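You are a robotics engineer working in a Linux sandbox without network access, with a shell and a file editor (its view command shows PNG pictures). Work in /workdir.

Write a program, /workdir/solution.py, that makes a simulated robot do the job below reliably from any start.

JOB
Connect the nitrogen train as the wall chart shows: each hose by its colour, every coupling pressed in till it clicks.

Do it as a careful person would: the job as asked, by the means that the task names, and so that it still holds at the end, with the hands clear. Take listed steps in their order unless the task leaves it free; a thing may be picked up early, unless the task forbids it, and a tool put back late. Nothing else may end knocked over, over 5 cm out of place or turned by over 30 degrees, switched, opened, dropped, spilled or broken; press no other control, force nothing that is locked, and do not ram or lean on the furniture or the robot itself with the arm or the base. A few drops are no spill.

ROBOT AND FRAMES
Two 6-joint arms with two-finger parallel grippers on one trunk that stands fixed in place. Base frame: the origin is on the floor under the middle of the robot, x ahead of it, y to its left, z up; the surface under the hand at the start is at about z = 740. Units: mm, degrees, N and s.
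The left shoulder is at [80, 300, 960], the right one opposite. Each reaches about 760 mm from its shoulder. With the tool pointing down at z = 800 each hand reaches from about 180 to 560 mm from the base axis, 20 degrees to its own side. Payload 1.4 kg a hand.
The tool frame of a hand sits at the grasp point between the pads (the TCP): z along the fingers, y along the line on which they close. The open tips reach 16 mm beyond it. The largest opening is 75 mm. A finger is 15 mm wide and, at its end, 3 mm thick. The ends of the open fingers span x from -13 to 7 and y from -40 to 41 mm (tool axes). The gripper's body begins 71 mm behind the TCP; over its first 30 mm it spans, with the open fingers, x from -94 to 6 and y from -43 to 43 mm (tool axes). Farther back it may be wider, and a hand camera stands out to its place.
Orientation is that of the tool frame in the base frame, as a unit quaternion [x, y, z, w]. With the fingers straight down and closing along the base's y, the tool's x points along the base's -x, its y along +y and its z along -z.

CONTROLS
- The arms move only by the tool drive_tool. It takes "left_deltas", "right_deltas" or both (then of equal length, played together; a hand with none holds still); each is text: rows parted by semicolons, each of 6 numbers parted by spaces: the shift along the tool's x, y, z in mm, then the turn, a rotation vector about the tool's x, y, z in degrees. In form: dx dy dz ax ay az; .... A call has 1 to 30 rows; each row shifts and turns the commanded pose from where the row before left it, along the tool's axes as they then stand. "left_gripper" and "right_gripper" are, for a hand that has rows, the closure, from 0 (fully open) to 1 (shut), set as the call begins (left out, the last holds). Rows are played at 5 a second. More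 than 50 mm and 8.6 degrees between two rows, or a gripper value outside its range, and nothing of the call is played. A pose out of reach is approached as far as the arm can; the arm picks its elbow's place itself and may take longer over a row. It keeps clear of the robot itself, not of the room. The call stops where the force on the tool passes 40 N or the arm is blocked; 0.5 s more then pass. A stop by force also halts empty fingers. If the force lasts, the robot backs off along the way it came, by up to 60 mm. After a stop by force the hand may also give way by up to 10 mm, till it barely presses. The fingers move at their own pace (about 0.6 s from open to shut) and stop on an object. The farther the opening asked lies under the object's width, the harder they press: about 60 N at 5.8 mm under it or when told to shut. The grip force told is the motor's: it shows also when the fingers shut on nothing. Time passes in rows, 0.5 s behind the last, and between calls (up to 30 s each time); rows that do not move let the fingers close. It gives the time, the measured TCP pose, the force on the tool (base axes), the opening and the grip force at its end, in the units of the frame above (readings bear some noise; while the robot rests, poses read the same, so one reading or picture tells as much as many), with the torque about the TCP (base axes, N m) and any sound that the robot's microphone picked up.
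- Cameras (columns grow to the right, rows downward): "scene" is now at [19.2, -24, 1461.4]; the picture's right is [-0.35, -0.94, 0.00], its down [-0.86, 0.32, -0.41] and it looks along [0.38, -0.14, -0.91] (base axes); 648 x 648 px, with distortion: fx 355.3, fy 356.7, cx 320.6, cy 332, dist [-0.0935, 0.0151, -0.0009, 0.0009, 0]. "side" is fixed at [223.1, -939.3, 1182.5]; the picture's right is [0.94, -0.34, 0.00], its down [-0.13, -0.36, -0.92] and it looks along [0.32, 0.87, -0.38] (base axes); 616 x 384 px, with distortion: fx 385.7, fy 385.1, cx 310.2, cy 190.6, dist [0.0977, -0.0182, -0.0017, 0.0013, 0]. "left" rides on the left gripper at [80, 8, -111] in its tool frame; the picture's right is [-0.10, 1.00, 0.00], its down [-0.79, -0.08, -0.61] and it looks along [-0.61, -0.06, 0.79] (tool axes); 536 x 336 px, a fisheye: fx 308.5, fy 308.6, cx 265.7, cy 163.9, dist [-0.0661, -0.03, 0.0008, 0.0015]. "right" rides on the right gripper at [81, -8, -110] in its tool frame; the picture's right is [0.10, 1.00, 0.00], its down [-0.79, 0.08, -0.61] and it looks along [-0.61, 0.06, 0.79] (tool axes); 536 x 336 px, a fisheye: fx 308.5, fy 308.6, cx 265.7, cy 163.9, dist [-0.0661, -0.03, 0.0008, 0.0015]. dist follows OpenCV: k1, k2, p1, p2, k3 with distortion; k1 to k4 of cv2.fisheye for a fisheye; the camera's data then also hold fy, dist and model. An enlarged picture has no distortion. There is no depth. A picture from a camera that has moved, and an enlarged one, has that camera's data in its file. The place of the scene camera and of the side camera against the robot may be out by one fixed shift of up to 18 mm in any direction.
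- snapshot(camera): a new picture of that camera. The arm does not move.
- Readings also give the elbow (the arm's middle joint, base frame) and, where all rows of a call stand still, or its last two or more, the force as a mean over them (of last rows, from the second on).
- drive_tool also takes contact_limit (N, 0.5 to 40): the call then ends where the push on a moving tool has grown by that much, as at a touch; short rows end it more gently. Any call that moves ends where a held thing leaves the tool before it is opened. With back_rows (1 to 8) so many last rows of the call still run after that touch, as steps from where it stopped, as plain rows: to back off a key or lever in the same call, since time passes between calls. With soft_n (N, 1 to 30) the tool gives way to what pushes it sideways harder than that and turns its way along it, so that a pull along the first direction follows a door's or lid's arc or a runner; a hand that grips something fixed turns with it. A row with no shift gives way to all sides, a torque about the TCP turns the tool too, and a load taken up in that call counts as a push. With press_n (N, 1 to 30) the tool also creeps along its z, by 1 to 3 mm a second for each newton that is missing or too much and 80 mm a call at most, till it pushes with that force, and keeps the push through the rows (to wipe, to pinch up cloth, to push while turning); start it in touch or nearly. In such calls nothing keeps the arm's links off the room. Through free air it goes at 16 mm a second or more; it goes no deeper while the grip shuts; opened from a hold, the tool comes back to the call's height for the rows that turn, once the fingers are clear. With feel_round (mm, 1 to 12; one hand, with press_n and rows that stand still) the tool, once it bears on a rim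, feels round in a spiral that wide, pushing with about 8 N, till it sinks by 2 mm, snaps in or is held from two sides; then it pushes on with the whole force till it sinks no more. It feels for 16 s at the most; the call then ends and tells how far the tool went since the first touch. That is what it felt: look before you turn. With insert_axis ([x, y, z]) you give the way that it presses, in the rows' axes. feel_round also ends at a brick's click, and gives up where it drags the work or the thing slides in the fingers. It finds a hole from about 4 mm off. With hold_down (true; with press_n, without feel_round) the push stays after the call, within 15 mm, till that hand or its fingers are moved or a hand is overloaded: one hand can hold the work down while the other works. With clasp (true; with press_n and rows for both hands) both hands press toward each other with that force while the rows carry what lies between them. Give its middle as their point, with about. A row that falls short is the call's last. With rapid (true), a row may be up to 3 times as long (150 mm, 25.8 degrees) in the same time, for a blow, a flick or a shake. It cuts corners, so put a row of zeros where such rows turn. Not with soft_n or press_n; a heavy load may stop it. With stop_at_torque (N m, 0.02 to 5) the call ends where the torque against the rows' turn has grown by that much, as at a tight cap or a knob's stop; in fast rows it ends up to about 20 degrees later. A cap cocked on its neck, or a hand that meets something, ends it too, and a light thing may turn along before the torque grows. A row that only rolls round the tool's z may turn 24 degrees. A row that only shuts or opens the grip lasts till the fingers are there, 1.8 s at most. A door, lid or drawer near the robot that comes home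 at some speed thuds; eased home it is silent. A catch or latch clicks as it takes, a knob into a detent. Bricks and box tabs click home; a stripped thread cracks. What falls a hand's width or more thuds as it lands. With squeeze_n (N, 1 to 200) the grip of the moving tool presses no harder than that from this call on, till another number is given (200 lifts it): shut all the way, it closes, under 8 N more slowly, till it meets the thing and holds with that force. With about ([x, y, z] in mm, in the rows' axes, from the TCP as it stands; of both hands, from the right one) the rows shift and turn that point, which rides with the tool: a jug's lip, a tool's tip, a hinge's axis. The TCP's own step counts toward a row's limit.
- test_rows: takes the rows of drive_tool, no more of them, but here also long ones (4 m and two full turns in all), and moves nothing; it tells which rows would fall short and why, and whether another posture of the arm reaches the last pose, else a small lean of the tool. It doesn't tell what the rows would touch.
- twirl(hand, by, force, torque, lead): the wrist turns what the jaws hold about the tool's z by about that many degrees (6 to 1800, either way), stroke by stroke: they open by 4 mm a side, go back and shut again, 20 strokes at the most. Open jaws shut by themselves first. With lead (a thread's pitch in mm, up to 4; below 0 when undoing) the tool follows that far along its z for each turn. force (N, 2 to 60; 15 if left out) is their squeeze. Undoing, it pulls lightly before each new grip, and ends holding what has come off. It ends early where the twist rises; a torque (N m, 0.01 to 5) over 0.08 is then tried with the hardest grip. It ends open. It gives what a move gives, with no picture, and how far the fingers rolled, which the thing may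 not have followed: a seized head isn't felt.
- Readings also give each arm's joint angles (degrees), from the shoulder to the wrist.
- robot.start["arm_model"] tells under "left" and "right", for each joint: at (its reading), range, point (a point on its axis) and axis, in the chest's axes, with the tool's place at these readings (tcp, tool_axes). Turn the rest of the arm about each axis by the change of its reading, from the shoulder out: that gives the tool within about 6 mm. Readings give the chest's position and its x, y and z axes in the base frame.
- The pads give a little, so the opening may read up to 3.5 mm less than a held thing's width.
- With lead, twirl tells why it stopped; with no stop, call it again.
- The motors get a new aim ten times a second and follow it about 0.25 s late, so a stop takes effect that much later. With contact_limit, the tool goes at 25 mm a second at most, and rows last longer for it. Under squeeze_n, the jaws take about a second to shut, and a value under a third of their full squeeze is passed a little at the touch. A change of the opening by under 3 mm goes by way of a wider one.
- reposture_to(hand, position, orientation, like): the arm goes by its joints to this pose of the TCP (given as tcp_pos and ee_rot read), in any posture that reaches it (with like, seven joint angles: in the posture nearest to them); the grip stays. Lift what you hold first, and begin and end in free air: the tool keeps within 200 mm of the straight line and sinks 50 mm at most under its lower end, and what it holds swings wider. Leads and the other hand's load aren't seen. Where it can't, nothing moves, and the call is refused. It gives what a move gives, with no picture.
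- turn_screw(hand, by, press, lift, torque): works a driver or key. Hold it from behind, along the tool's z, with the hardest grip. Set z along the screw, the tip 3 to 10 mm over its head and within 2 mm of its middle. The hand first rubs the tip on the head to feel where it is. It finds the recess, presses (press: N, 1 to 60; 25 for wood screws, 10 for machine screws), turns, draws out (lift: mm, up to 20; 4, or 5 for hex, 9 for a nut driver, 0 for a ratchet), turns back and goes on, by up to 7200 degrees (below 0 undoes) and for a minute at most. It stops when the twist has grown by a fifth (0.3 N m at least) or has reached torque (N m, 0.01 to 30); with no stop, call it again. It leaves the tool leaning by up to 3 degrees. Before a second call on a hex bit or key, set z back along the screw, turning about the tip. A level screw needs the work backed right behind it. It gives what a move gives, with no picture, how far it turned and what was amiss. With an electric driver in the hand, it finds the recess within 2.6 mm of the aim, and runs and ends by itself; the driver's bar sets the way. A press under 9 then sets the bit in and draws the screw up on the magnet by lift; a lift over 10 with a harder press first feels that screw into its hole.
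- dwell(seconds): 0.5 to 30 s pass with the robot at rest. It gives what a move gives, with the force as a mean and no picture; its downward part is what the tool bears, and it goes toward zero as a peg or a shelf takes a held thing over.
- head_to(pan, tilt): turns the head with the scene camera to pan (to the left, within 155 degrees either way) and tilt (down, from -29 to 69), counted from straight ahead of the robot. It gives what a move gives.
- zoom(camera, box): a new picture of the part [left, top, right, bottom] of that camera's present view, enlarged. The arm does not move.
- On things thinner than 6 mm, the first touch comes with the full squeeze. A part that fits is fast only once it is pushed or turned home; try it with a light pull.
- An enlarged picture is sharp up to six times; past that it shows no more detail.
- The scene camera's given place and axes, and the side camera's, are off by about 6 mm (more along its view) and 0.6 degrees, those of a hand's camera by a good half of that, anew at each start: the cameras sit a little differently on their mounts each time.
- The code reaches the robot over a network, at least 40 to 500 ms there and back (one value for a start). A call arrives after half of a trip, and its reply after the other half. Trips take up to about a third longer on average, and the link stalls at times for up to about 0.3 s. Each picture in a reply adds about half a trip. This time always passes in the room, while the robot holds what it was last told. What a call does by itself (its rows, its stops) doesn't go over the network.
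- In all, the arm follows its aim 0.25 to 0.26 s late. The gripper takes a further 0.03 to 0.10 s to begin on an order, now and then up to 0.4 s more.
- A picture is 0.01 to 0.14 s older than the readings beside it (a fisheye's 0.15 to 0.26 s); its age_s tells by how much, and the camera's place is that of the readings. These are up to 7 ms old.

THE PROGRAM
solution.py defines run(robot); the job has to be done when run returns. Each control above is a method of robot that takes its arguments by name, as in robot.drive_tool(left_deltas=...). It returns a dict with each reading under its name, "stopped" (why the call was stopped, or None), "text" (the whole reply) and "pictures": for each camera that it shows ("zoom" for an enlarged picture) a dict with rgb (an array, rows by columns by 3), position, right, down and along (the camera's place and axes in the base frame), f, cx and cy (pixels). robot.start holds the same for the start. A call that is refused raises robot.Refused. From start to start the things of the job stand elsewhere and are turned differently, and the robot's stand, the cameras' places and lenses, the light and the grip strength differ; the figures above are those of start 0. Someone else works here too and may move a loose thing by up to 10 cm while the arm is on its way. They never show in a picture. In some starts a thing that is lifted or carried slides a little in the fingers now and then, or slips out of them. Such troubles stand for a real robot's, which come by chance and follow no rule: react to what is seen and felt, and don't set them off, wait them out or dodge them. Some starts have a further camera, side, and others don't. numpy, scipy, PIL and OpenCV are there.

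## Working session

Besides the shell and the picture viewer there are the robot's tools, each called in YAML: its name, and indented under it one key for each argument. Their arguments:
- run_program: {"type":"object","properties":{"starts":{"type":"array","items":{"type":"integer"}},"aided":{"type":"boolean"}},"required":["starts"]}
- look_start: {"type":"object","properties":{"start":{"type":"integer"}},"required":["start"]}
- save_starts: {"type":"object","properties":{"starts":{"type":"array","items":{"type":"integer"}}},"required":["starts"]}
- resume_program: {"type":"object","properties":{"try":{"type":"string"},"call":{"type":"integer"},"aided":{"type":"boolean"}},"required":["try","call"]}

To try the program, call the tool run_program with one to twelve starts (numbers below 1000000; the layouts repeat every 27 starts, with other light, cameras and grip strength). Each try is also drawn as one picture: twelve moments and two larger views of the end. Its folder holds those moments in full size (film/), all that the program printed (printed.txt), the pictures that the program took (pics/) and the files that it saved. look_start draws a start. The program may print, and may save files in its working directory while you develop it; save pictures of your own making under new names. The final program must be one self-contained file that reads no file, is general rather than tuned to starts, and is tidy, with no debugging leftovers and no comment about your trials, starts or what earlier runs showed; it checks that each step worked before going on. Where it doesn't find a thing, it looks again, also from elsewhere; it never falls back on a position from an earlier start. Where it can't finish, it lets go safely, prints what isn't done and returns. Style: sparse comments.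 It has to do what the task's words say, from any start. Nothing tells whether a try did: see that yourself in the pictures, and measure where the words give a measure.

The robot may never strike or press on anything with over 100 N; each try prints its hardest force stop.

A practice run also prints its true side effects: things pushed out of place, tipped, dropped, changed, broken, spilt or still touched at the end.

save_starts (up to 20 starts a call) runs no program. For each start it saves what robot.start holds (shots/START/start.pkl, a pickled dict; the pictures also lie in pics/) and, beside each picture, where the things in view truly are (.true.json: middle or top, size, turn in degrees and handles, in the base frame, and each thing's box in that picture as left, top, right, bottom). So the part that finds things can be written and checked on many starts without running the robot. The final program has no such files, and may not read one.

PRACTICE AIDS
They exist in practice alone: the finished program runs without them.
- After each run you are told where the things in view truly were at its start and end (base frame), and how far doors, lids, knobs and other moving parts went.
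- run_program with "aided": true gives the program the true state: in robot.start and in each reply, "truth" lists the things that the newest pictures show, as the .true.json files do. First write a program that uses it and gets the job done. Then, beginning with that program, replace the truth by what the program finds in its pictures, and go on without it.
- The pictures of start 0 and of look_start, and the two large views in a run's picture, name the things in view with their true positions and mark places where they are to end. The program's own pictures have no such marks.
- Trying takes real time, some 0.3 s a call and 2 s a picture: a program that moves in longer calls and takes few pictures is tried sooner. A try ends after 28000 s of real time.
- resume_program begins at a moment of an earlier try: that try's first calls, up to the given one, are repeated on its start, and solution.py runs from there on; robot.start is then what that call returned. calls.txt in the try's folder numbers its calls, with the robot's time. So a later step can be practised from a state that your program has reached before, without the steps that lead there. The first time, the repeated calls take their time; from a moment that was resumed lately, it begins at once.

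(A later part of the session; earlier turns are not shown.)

run_program:
  starts: [0,1,3,6]
  aided: true

```text
start 0: the program ran to its end; ended at 806 s after 591 calls; force stops 0; side effects: none; picture: runs/025_start0/film.png
truly, at the start (base frame, mm): blue hose middle [230.0, 51.0, 743.0]; blue coupling middle [332.0, 77.0, 747.0], turned -90.0 degrees; blue coupling middle [332.0, 27.0, 747.0], turned -89.0 degrees; red hose middle [329.0, 166.0, 743.0]; red coupling middle [434.0, 165.0, 747.0], turned -105.0 degrees; red coupling middle [421.0, 116.0, 747.0], turned -105.0 degrees; yellow hose middle [261.0, -318.0, 743.0]; yellow coupling middle [346.0, -256.0, 747.0], turned -68.0 degrees; yellow coupling middle [364.0, -303.0, 747.0], turned -68.0 degrees; green hose middle [301.0, -46.0, 743.0]; green coupling middle [404.0, -68.0, 747.0], turned -116.0 degrees; green coupling middle [381.0, -113.0, 747.0], turned -116.0 degrees; black hose middle [287.0, -476.0, 743.0]; black coupling middle [366.0, -407.0, 747.0], turned -63.0 degrees; black coupling middle [389.0, -452.0, 747.0], turned -62.0 degrees
truly, at the end (base frame, mm): blue hose middle [350.0, 135.0, 763.0]; blue coupling middle [448.0, 213.0, 782.0], turned -89.0 degrees; blue coupling middle [448.0, 53.0, 781.0], turned -91.0 degrees; red hose middle [357.0, 52.0, 768.0]; red coupling middle [448.0, 161.0, 782.0], turned -89.0 degrees; red coupling middle [448.0, -56.0, 782.0], turned -91.0 degrees; yellow hose middle [356.0, -218.0, 767.0]; yellow coupling middle [448.0, -109.0, 782.0], turned -88.0 degrees; yellow coupling middle [448.0, -326.0, 782.0], turned -91.0 degrees; green hose middle [353.0, -285.0, 763.0]; green coupling middle [448.0, -192.0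, 782.0], turned -88.0 degrees; green coupling middle [448.0, -378.0, 782.0], turned -92.0 degrees; black hose middle [361.0, -366.0, 771.0]; black coupling middle [448.0, -244.0, 781.0], turned -88.0 degrees; black coupling middle [448.0, -487.0, 782.0], turned -91.0 degrees; funnel middle [-60.0, 690.0, 962.0], turned -160.0 degrees
clicked 10 setbacks {'blue': 0.5, 'yellow': 1.0, 'red': 2.5} steps 16 real 1310

start 1: the program ran to its end; ended at 661 s after 492 calls; force stops 1, the hardest at 40 N; side effects: none; picture: runs/025_start1/film.png
truly, at the start (base frame, mm): blue hose middle [350.0, 27.0, 745.0]; blue coupling middle [427.0, 89.0, 747.0], turned -67.0 degrees; blue coupling middle [457.0, 52.0, 748.0], turned -66.0 degrees; red hose middle [377.0, 196.0, 743.0]; red coupling middle [457.0, 264.0, 747.0], turned -64.0 degrees; red coupling middle [479.0, 220.0, 747.0], turned -63.0 degrees; yellow hose middle [317.0, -224.0, 743.0]; yellow coupling middle [419.0, -212.0, 747.0], turned -98.0 degrees; yellow coupling middle [418.0, -262.0, 747.0], turned -99.0 degrees; green hose middle [354.0, 9.0, 745.0]; green coupling middle [463.0, -26.0, 747.0], turned -117.0 degrees; green coupling middle [412.0, -75.0, 747.0], turned -129.0 degrees; black hose middle [343.0, -354.0, 743.0]; black coupling middle [452.0, -347.0, 747.0], turned -98.0 degrees; black coupling middle [436.0, -394.0, 747.0], turned -99.0 degrees
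truly, at the end (base frame, mm): blue hose middle [400.0, 233.0, 764.0]; blue coupling middle [498.0, 313.0, 782.0], turned -89.0 degrees; blue coupling middle [497.0, 153.0, 781.0], turned -91.0 degrees; red hose middle [406.0, 151.0, 769.0]; red coupling middle [498.0, 261.0, 782.0], turned -88.0 degrees; red coupling middle [498.0, 44.0, 782.0], turned -91.0 degrees; yellow hose middle [407.0, -117.0, 768.0]; yellow coupling middle [498.0, -9.0, 782.0], turned -89.0 degrees; yellow coupling middle [498.0, -226.0, 782.0], turned -91.0 degrees; green hose middle [403.0, -183.0, 761.0]; green coupling middle [498.0, -92.0, 782.0], turned -89.0 degrees; green coupling middle [498.0, -278.0, 781.0], turned -92.0 degrees; black hose middle [411.0, -265.0, 771.0]; black coupling middle [498.0, -144.0, 782.0], turned -89.0 degrees; black coupling middle [498.0, -387.0, 782.0], turned -92.0 degrees
clicked 10 setbacks {'blue': 0.5, 'red': 1.5, 'yellow': 0.5} steps 17 real 1016

start 3: the program ran to its end; ended at 649 s after 391 calls; force stops 0; side effects: none; picture: runs/025_start3/film.png
truly, at the start (base frame, mm): blue hose middle [305.0, 141.0, 743.0]; blue coupling middle [405.0, 113.0, 747.0], turned -120.0 degrees; blue coupling middle [381.0, 69.0, 747.0], turned -120.0 degrees; red hose middle [378.0, 168.0, 748.0]; red coupling middle [485.0, 167.0, 747.0], turned -99.0 degrees; red coupling middle [477.0, 118.0, 747.0], turned -99.0 degrees; yellow hose middle [266.0, -275.0, 743.0]; yellow coupling middle [366.0, -244.0, 747.0], turned -87.0 degrees; yellow coupling middle [369.0, -294.0, 747.0], turned -87.0 degrees; green hose middle [350.0, 2.0, 743.0]; green coupling middle [455.0, -1.0, 747.0], turned -106.0 degrees; green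 coupling middle [441.0, -50.0, 747.0], turned -106.0 degrees; black hose middle [269.0, -393.0, 743.0]; black coupling middle [373.0, -382.0, 747.0], turned -98.0 degrees; black coupling middle [367.0, -432.0, 747.0], turned -98.0 degrees
truly, at the end (base frame, mm): blue hose middle [400.0, 181.0, 770.0]; blue coupling middle [498.0, 263.0, 782.0], turned -90.0 degrees; blue coupling middle [498.0, 103.0, 782.0], turned -90.0 degrees; red hose middle [403.0, 106.0, 771.0]; red coupling middle [498.0, 211.0, 782.0], turned -89.0 degrees; red coupling middle [498.0, -6.0, 782.0], turned -92.0 degrees; yellow hose middle [406.0, -166.0, 774.0]; yellow coupling middle [498.0, -59.0, 782.0], turned -90.0 degrees; yellow coupling middle [498.0, -276.0, 782.0], turned -92.0 degrees; green hose middle [405.0, -226.0, 774.0]; green coupling middle [498.0, -142.0, 782.0], turned -89.0 degrees; green coupling middle [498.0, -328.0, 782.0], turned -92.0 degrees; black hose middle [412.0, -316.0, 774.0]; black coupling middle [498.0, -194.0, 782.0], turned -88.0 degrees; black coupling middle [498.0, -437.0, 782.0], turned -91.0 degrees
clicked 10 setbacks {'yellow': 1.5} steps 13 real 986

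start 6: the program ran to its end; ended at 783 s after 518 calls; force stops 0; side effects: none; picture: runs/025_start6/film.png
truly, at the start (base frame, mm): blue hose middle [335.0, 160.0, 751.0]; blue coupling middle [425.0, 221.0, 747.0], turned -69.0 degrees; blue coupling middle [443.0, 174.0, 747.0], turned -69.0 degrees; red hose middle [318.0, 322.0, 743.0]; red coupling middle [399.0, 389.0, 747.0], turned -64.0 degrees; red coupling middle [420.0, 344.0, 747.0], turned -64.0 degrees; yellow hose middle [240.0, -107.0, 745.0]; yellow coupling middle [339.0, -62.0, 747.0], turned -77.0 degrees; yellow coupling middle [339.0, -111.0, 748.0], turned -78.0 degrees; green hose middle [263.0, 145.0, 743.0]; green coupling middle [364.0, 115.0, 747.0], turned -121.0 degrees; green coupling middle [338.0, 72.0, 747.0], turned -121.0 degrees; black hose middle [297.0, -179.0, 743.0]; black coupling middle [393.0, -220.0, 747.0], turned -127.0 degrees; black coupling middle [363.0, -260.0, 747.0], turned -127.0 degrees
truly, at the end (base frame, mm): blue hose middle [398.0, 329.0, 763.0]; blue coupling middle [498.0, 413.0, 782.0], turned -89.0 degrees; blue coupling middle [498.0, 252.0, 782.0], turned -89.0 degrees; red hose middle [388.0, 197.0, 767.0]; red coupling middle [479.0, 279.0, 750.0], turned -69.0 degrees; red coupling middle [498.0, 144.0, 782.0], turned -90.0 degrees; yellow hose middle [407.0, -16.0, 765.0]; yellow coupling middle [498.0, 91.0, 782.0], turned -89.0 degrees; yellow coupling middle [498.0, -126.0, 781.0], turned -92.0 degrees; green hose middle [263.0, 145.0, 743.0]; green coupling middle [364.0, 115.0, 747.0], turned -121.0 degrees; green coupling middle [338.0, 72.0, 747.0], turned -121.0 degrees; black hose middle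 [411.0, -166.0, 769.0]; black coupling middle [498.0, -44.0, 782.0], turned -88.0 degrees; black coupling middle [498.0, -287.0, 782.0], turned -91.0 degrees
clicked 7 setbacks {'red': 6, 'yellow': 1, 'green': 1} steps 19 real 1179
```

```bash
cd /workdir; cut -c1-200 runs/025_start6/log.txt
```

```text
[25 32s] calib left True 8 [3, 5, 5, 7, 5, 4, 3, 5] [ -0.7   0.8   0.3  -6.   -2.8  -1.3 -27.2   9.2   6.2  -2.8  -0.8  -2.8   1.2  -1.4  -5.5  -0.1   0.2  -0.1]
[42 59s] calib right True 8 [3, 5, 3, 7, 5, 3, 1, 3] [-0.1  0.9  0.7  1.7 -0.1 -0.2  5.7  2.3  3.9 -3.4  2.6 -4.1  2.9 -1.3  0.8 -0.2  0.5 -0.4]
[46 64s] SURVEY 1 blu(89,-169,22) blu(71,-216,22) red(115,-2,26) red(93,-46,28) yel(177,-451,14) yel(175,-500,12) gre(152,-270,-32) gre(178,-313,-32) bla(122,-604,-36) bla(152,-643,-38)  
[46 64s] PLUG left blue(89,-169,22) st-3 tilt44 turn0 open32 cost-4 sweep None retreat (0,0) 0 False route 4
[55 79s]    grip 15.2 miss [1.4 0.3 0.9] true-nom [-2.  -2.4 -1.2] yaw -1 pitch -2
[59 86s]    haul [1.1 1.8 0.7 0.4] true-nom [-3.4  0.8 -0.3] yaw -1 pitch 2
[66 98s]    probe 0 0.0,0.0 -> 0.6,0.6 3N:7.9 12N:14.5 21N:17.9 pull 0.4 true-nom [-4.  -0.1 -0.7] yaw 0 pitch 2 SNAP
[72 104s] SURVEY 2 blu(110,-145,-60) red(115,-2,26) red(93,-47,26) yel(176,-451,14) yel(175,-500,12) gre(153,-270,-32) gre(178,-313,-32) bla(122,-604,-36) bla(152,-644,-40) 0:12.0 
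[72 104s] PLUG left blue(110,-145,-60) st-3 tilt44 turn0 open32 cost-5 sweep None retreat (0,0) 2 True route 4
[78 117s]    grip 15.0 miss [0.3 0.  0.1] true-nom [ 2.2 -0.4  0.4] yaw 2 pitch -0
[82 124s]    haul [0.8 0.9 1.1 1.2] true-nom [-1.  -1.6  1.3] yaw 1 pitch 0
[89 139s]    probe 2 0.3,0.4 -> 0.1,-0.2 3N:3.8 12N:7.8 21N:13.0 24N:12.4 pull 1.2 true-nom [-0.6 -0.9  0.9] yaw 1 pitch 0 SNAP
[96 147s] SURVEY 3 red(115,-2,26) red(93,-47,26) yel(177,-451,14) yel(175,-500,12) gre(153,-270,-32) gre(178,-313,-32) bla(122,-604,-36) bla(152,-643,-38) 0:12.0 2:10.0 
[96 147s] G left blue(21,-135,0) st-3 tilt44 turn0 open30 cost0 sweep None retreat (0,0) route 0
[101 158s]    grip 15.1 miss [-0.9  1.1 -0.6] true-nom [ 2.5 -1.7 -0.2] yaw 1 pitch -2
[102 162s]    pressed 21N:11.2 []
[108 169s] SURVEY 4 red(115,-2,26) red(93,-47,26) yel(176,-451,14) yel(175,-500,12) gre(153,-270,-32) gre(178,-313,-32) bla(122,-604,-36) bla(152,-643,-38) 0:12.0 2:11.5 
[109 169s] PLUG left red(93,-47,26) st-3 tilt44 turn0 open32 cost-7 sweep None retreat (0,0) 3 False route 6
[116 181s]    grip 15.1 miss [-0.7  0.1 -0.3] true-nom [-0.7 -0.6  0.6] yaw 1 pitch -1
[126 199s]    haul [1.1 1.2 1.6 1.6 0.7 0.6 1.4 1.9 1.2 0.7] true-nom [-0.6 -1.5  0.1] yaw 1 pitch 0
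[132 210s]    probe 3 0.2,0.1 -> -0.2,-0.4 3N:3.8 12N:9.2 21N:14.0 pull 0.7 true-nom [-0.4 -0.4  0.2] yaw 1 pitch 0 SNAP
[138 218s] SURVEY 5 red(31,-105,22) yel(177,-451,14) yel(175,-500,12) gre(153,-270,-32) gre(178,-313,-32) bla(122,-604,-36) bla(152,-643,-38) 0:12.5 2:11.5 3:12.5 
[138 218s] LAY left red(31,-105,22) st-45 tilt44 turn0 open22 cost15 sweep (0,-0) retreat (0,0) route 4
[141 225s]    seen 0.93 [ 1.7 -3.9  4. ]
[152 239s]    settle 5 [3.9 0.4 4.2] load [-0.1  1.5  0.   1.4 -0.4 -0.1]
the fingers did not get down beside the red coupling; trying again
[159 247s] SURVEY 6 red(26,-110,20) yel(177,-451,14) yel(175,-500,12) gre(153,-270,-32) gre(178,-313,-32) bla(122,-604,-36) bla(152,-643,-38) 0:12.5 2:10.5 3:12.5 
[160 247s] LAY left red(26,-110,20) st-70 tilt44 turn0 open22 cost33 sweep (0,0) retreat (-76,0) route 4
[163 254s]    seen 0.93 [ 2.5 -6.2  6.5]
[167 258s] SURVEY 7 red(26,-110,20) yel(177,-451,14) yel(175,-500,12) gre(153,-270,-32) gre(178,-313,-32) bla(122,-604,-36) bla(152,-643,-38) 0:12.5 2:11.0 3:12.5 
[168 258s] LAY left red(26,-110,20) st-70 tilt44 turn0 open22 cost33 sweep (0,-0) retreat (-80,0) route 4
[179 279s]    grip 0.0 miss [1.2 0.4 1.2] true-nom [ -7.1 -13.    0.5] yaw -5 pitch 3
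the fingers missed the red coupling; trying again
[186 287s] SURVEY 8 red(29,-113,18|0.69) yel(177,-451,14) yel(175,-500,12) gre(153,-270,-32) gre(178,-313,-32) bla(122,-604,-36) bla(152,-644,-40) 0:12.5 2:11.0 3:12.5 
[186 287s] LAY left red(29,-113,18) st-70 tilt15 turn0 open22 cost36 sweep (0,-0) retreat (-75,0) route 4
[199 309s]    grip 0.0 miss [ 0.9 -0.3  0.3] true-nom [-5.9 -2.4  0.1] yaw 1 pitch 5
the fingers missed the red coupling; trying again
[206 316s] SURVEY 9 red(37,-101,32) yel(176,-451,14) yel(175,-500,12) gre(153,-270,-32) gre(178,-313,-32) bla(122,-604,-36) bla(152,-643,-38) 0:12.0 2:11.0 3:12.0 
[206 316s] LAY left red(37,-101,32) st-45 tilt30 turn0 open22 cost19 sweep (0,-0) retreat (-8,0) route 4
[209 323s]    seen 0.93 [ 0.4 -5.   4. ]
[213 327s] SURVEY 10 red(37,-101,32) yel(177,-451,14) yel(175,-500,12) gre(153,-270,-32) gre(178,-313,-32) bla(122,-604,-36) bla(152,-643,-38) 0:12.0 2:11.0 3:12.0 
[213 327s] LAY left red(37,-101,32) st-45 tilt30 turn0 open22 cost18 sweep (0,-0) retreat (0,0) route 4
[225 346s]    settle 5 [ 3.8 -0.5  4. ] load [-0.   1.5  0.1  0.  -0.  -0. ]
the fingers did not get down beside the red coupling; trying again
[232 354s] SURVEY 11 red(37,-106,26) yel(176,-451,14) yel(175,-500,12) gre(153,-270,-32) gre(178,-313,-32) bla(122,-604,-36) bla(152,-643,-38) 0:12.0 2:11.0 3:12.0 
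[232 354s] LAY left red(37,-106,26) st-26 tilt44 turn-20 open22 cost19 sweep (0,-0) retreat (0,0) route 4
[235 360s]    seen 0.94 [ 1.6 -4.7  5. ]
[239 364s] SURVEY 12 red(37,-106,26) yel(176,-450,16) yel(175,-500,12) gre(153,-270,-32) gre(178,-313,-32) bla(122,-604,-36) bla(152,-643,-38) 0:12.0 2:11.0 3:12.0 
[239 364s] LAY left red(37,-106,26) st-26 tilt44 turn-20 open22 cost19 sweep (0,-0) retreat (0,0) route 4
[252 385s]    settle 5 [4.6 1.4 4. ] load [ 0.1  1.3  0.   0.7 -0.8  0.2]
the fingers did not get down beside the red coupling; trying again
[259 393s] SURVEY 13 red(31,-109,22) yel(177,-451,14) yel(175,-500,12) gre(153,-270,-32) gre(178,-313,-32) bla(122,-604,-36) bla(152,-644,-40) 0:12.0 2:11.0 3:12.0 
[262 393s] PLUG left yellow(177,-451,14) st-3 tilt44 turn0 open32 cost1 sweep None retreat (0,0) 4 False route 4
[269 408s]    grip 15.1 miss [-0.2  0.7  0.9] true-nom [ 0.3 -0.5 -1.2] yaw 0 pitch -1
[273 416s]    haul [1.7 1.8 1.8 0.6] true-nom [-2.2 -1.7  1. ] yaw -0 pitch -0
[286 433s]    probe 4 0.1,-0.0 -> 0.5,-0.8 3N:5.5 12N:11.6 21N:14.7 pull 0.7 true-nom [-1.9 -0.1  1.1] yaw -0 pitch -0 SNAP
[292 442s] SURVEY 14 red(30,-109,22) yel(136,-452,-70) gre(152,-270,-32) gre(178,-313,-32) bla(122,-603,-36) bla(152,-643,-38) 0:12.0 2:11.0 3:12.0 4:12.5 
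[292 442s] PLUG left yellow(136,-452,-70) st-3 tilt44 turn0 open32 cost1 sweep None retreat (0,0) 7 True route 4
[299 457s]    grip 15.1 miss [0.8 0.3 0.2] true-nom [-0.7  2.3 -0.5] yaw 1 pitch -1
[303 464s]    haul [2.1 1.9 1.2 0.3] true-nom [-1.7  0.7 -0.7] yaw 0 pitch -0
[310 473s]    probe 7 0.2,-0.2 -> 1.2,-4.6 3N:2.8 12N:4.4 0N:1.6 pull 0.3 true-nom [-1.   0.1  0.2] yaw 0 pitch -0 
[322 487s]    probe 7 0.2,-0.2 -> -2.8,10.4 3N:3.0 12N:4.6 0N:0.6 pull 1.5 true-nom [ 0.9  2.3 -0.1] yaw 1 pitch -6 
[329 497s]    probe 7 0.2,-0.2 -> -3.3,9.1 3N:3.4 12N:4.4 0N:1.9 pull 3.2 true-nom [ 0.5  1.8 -0.2] yaw 0 pitch -6 
[335 505s]    probe 7 0.2,-0.2 -> -2.4,9.4 3N:3.0 12N:4.5 0N:1.7 pull 2.1 true-nom [ 0.9  1.8 -0.3] yaw 0 pitch -6 
[342 514s]    probe 7 0.2,-0.2 -> -1.4,7.3 3N:2.7 12N:4.3 0N:-0.6 pull 1.8 true-nom [ 1.4  2.1 -0. ] yaw 1 pitch -6 
[350 525s]    probe 7 0.2,-0.2 -> -2.6,7.4 3N:3.0 12N:4.7 0N:1.9 pull 1.8 true-nom [ 1.4  2.4 -0.6] yaw 0 pitch -6 
[356 533s]    probe 7 0.2,-0.2 -> -1.7,6.9 3N:2.7 12N:4.4 0N:0.5 pull 1.8 true-nom [ 1.1  2.2 -0.6] yaw -0 pitch -6 
[362 541s]    probe 7 0.2,-0.2 -> -2.8,8.1 3N:3.1 12N:4.6 0N:1.0 pull 2.0 true-nom [ 0.7  2.1 -0. ] yaw 0 pitch -6 
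[372 554s]    probe 7 0.2,-0.2 -> -0.7,5.1 3N:2.7 12N:4.9 0N:1.6 pull 1.8 true-nom [1.  2.2 0.2] yaw 0 pitch -6 
[379 563s]    probe 7 0.2,-0.2 -> -1.7,6.9 3N:2.9 12N:4.8 0N:1.7 pull 1.5 true-nom [ 1.8  1.9 -0. ] yaw -0 pitch -6 
[385 572s]    probe 7 0.2,-0.2 -> -3.1,8.0 3N:2.8 12N:4.8 0N:1.2 pull 2.2 true-nom [ 1.3  2.8 -0.2] yaw 0 pitch -6 
[397 586s]    probe 7 0.2,-0.2 -> -0.8,5.2 3N:2.7 12N:4.6 0N:0.5 pull 2.3 true-nom [ 1.2  1.7 -0.2] yaw 1 pitch -6 
the yellow coupling did not click; trying again
[406 603s] SURVEY 15 red(31,-109,22) yel(130,-447,-64) gre(152,-270,-32) gre(178,-313,-32) bla(122,-604,-36) bla(152,-643,-38) 0:12.0 2:11.0 3:12.0 4:12.5 
[406 603s] PLUG left yellow(130,-447,-64) st-6 tilt44 turn0 open32 cost3 sweep None retreat (0,0) 7 True route 4
[415 620s]    grip 15.1 miss [ 1.   0.6 -0.1] true-nom [ 1.1  2.2 -0.5] yaw 1 pitch -1
[419 627s]    haul [1.8 1.4 1.2 0.6] true-nom [0.2 0.6 1.4] yaw -0 pitch 1
[432 644s]    probe 7 0.2,-0.2 -> 0.8,-1.4 3N:5.7 12N:11.1 21N:12.5 pull 0.6 true-nom [ 1.1 -0.5  0.7] yaw 0 pitch -4 SNAP
[438 655s] SURVEY 16 red(31,-109,22) gre(153,-270,-32) gre(178,-313,-32) bla(122,-604,-36) bla(152,-643,-38) 0:12.0 2:11.0 3:12.0 4:12.5 7:12.0 
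[440 655s] PLUG right green(178,-313,-32) st1 tilt44 turn0 open32 cost3 sweep None retreat (0,0) 8 False route 4
[442 667s]   ! None None ["row 6 (row 6: the arm would meet the robot's body; short by 5.0 mm and 1.0 degrees)"]
the right arm: out of reach; trying again
[449 676s] SURVEY 17 red(31,-109,22) gre(153,-270,-32) gre(178,-313,-32) bla(122,-604,-36) bla(152,-643,-38) 0:12.0 2:11.0 3:12.5 4:12.5 7:12.0 
[449 676s] PLUG right black(152,-643,-38) st-3 tilt44 turn0 open32 cost-5 sweep None retreat (0,0) 9 False route 4
[455 687s]    grip 15.1 miss [-0.8 -1.5  1.2] true-nom [ 1.   2.4 -1.8] yaw 0 pitch -0
[458 692s]    haul [0.9 1.2 1.6] true-nom [2.9 1.8 0.4] yaw -0 pitch -0
[465 704s]    probe 9 0.0,0.0 -> -1.1,-1.9 3N:-0.7 12N:6.7 21N:10.8 pull 1.6 true-nom [2.5 1.5 0.1] yaw -0 pitch -0 SNAP
[471 712s] SURVEY 18 red(31,-109,22) gre(153,-270,-32) gre(178,-313,-32) bla(64,-592,26) 0:12.0 2:11.0 3:12.5 4:12.5 7:12.0 9:12.0 
[471 712s] PLUG right black(64,-592,26) st-3 tilt44 turn0 open32 cost-4 sweep None retreat (0,0) 6 True route 4
[482 728s]    grip 15.1 miss [0.5 1.6 1.1] true-nom [-0.1 -0.5 -1.5] yaw -0 pitch -0
[486 735s]    haul [0.3 0.7 0.3 0.5] true-nom [-4.3  2.1 -0.8] yaw 1 pitch 0
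[492 745s]    probe 6 -0.7,-1.1 -> -1.9,0.7 3N:7.0 12N:13.7 21N:15.7 pull 0.5 true-nom [-3.3  0.4 -0.6] yaw 1 pitch 0 SNAP
[498 754s] SURVEY 19 red(31,-109,22) gre(153,-270,-32) gre(178,-313,-32) 0:12.0 2:11.0 3:12.5 4:12.5 7:12.0 6:11.5 9:12.5 
[498 754s] LAY left red(31,-109,22) st-45 tilt30 turn0 open22 cost30 sweep (0,-0) retreat (-64,0) route 4
[501 760s]    seen 0.93 [ 0.5 -4.   1.5]
[511 774s]    settle 5 [2.6 0.  4.6] load [-0.   1.5  0.  -0.  -0.1  0. ]
the fingers did not get down beside the red coupling; trying again
[518 781s] SURVEY 20 red(33,-108,22) gre(153,-270,-32) gre(178,-313,-32) 0:12.0 2:11.0 3:12.0 4:12.5 7:12.0 6:11.5 9:12.0 
[518 781s] clicked 7 setbacks {'red': 6, 'yellow': 1, 'green': 1} steps 19 real 1179
```

```bash
cd /workdir && cat > sheet.py <<'EOF'
import sys,glob,cv2,numpy as np
run=sys.argv[1]; fs=sorted(glob.glob(f'/workdir/runs/{run}/bench*.jpg'))
if len(sys.argv)>2: fs=[f for f in fs if int(sys.argv[2])<=int(f[-6:-4])<=int(sys.argv[3])]
k=0.68 if len(fs)>6 else 1.0; n=3 if len(fs)>6 else 2
ims=[cv2.resize(cv2.imread(f)[:,110:-110],None,fx=k,fy=k,interpolation=cv2.INTER_AREA) for f in fs]; ims+=[ims[0]*0]*(-len(ims)%n)
cv2.imwrite('/workdir/v/s.png',np.vstack([np.hstack(ims[i:i+n]) for i in range(0,len(ims),n)]))
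EOF
python3 sheet.py 025_start6
```

```text
(no output)
```

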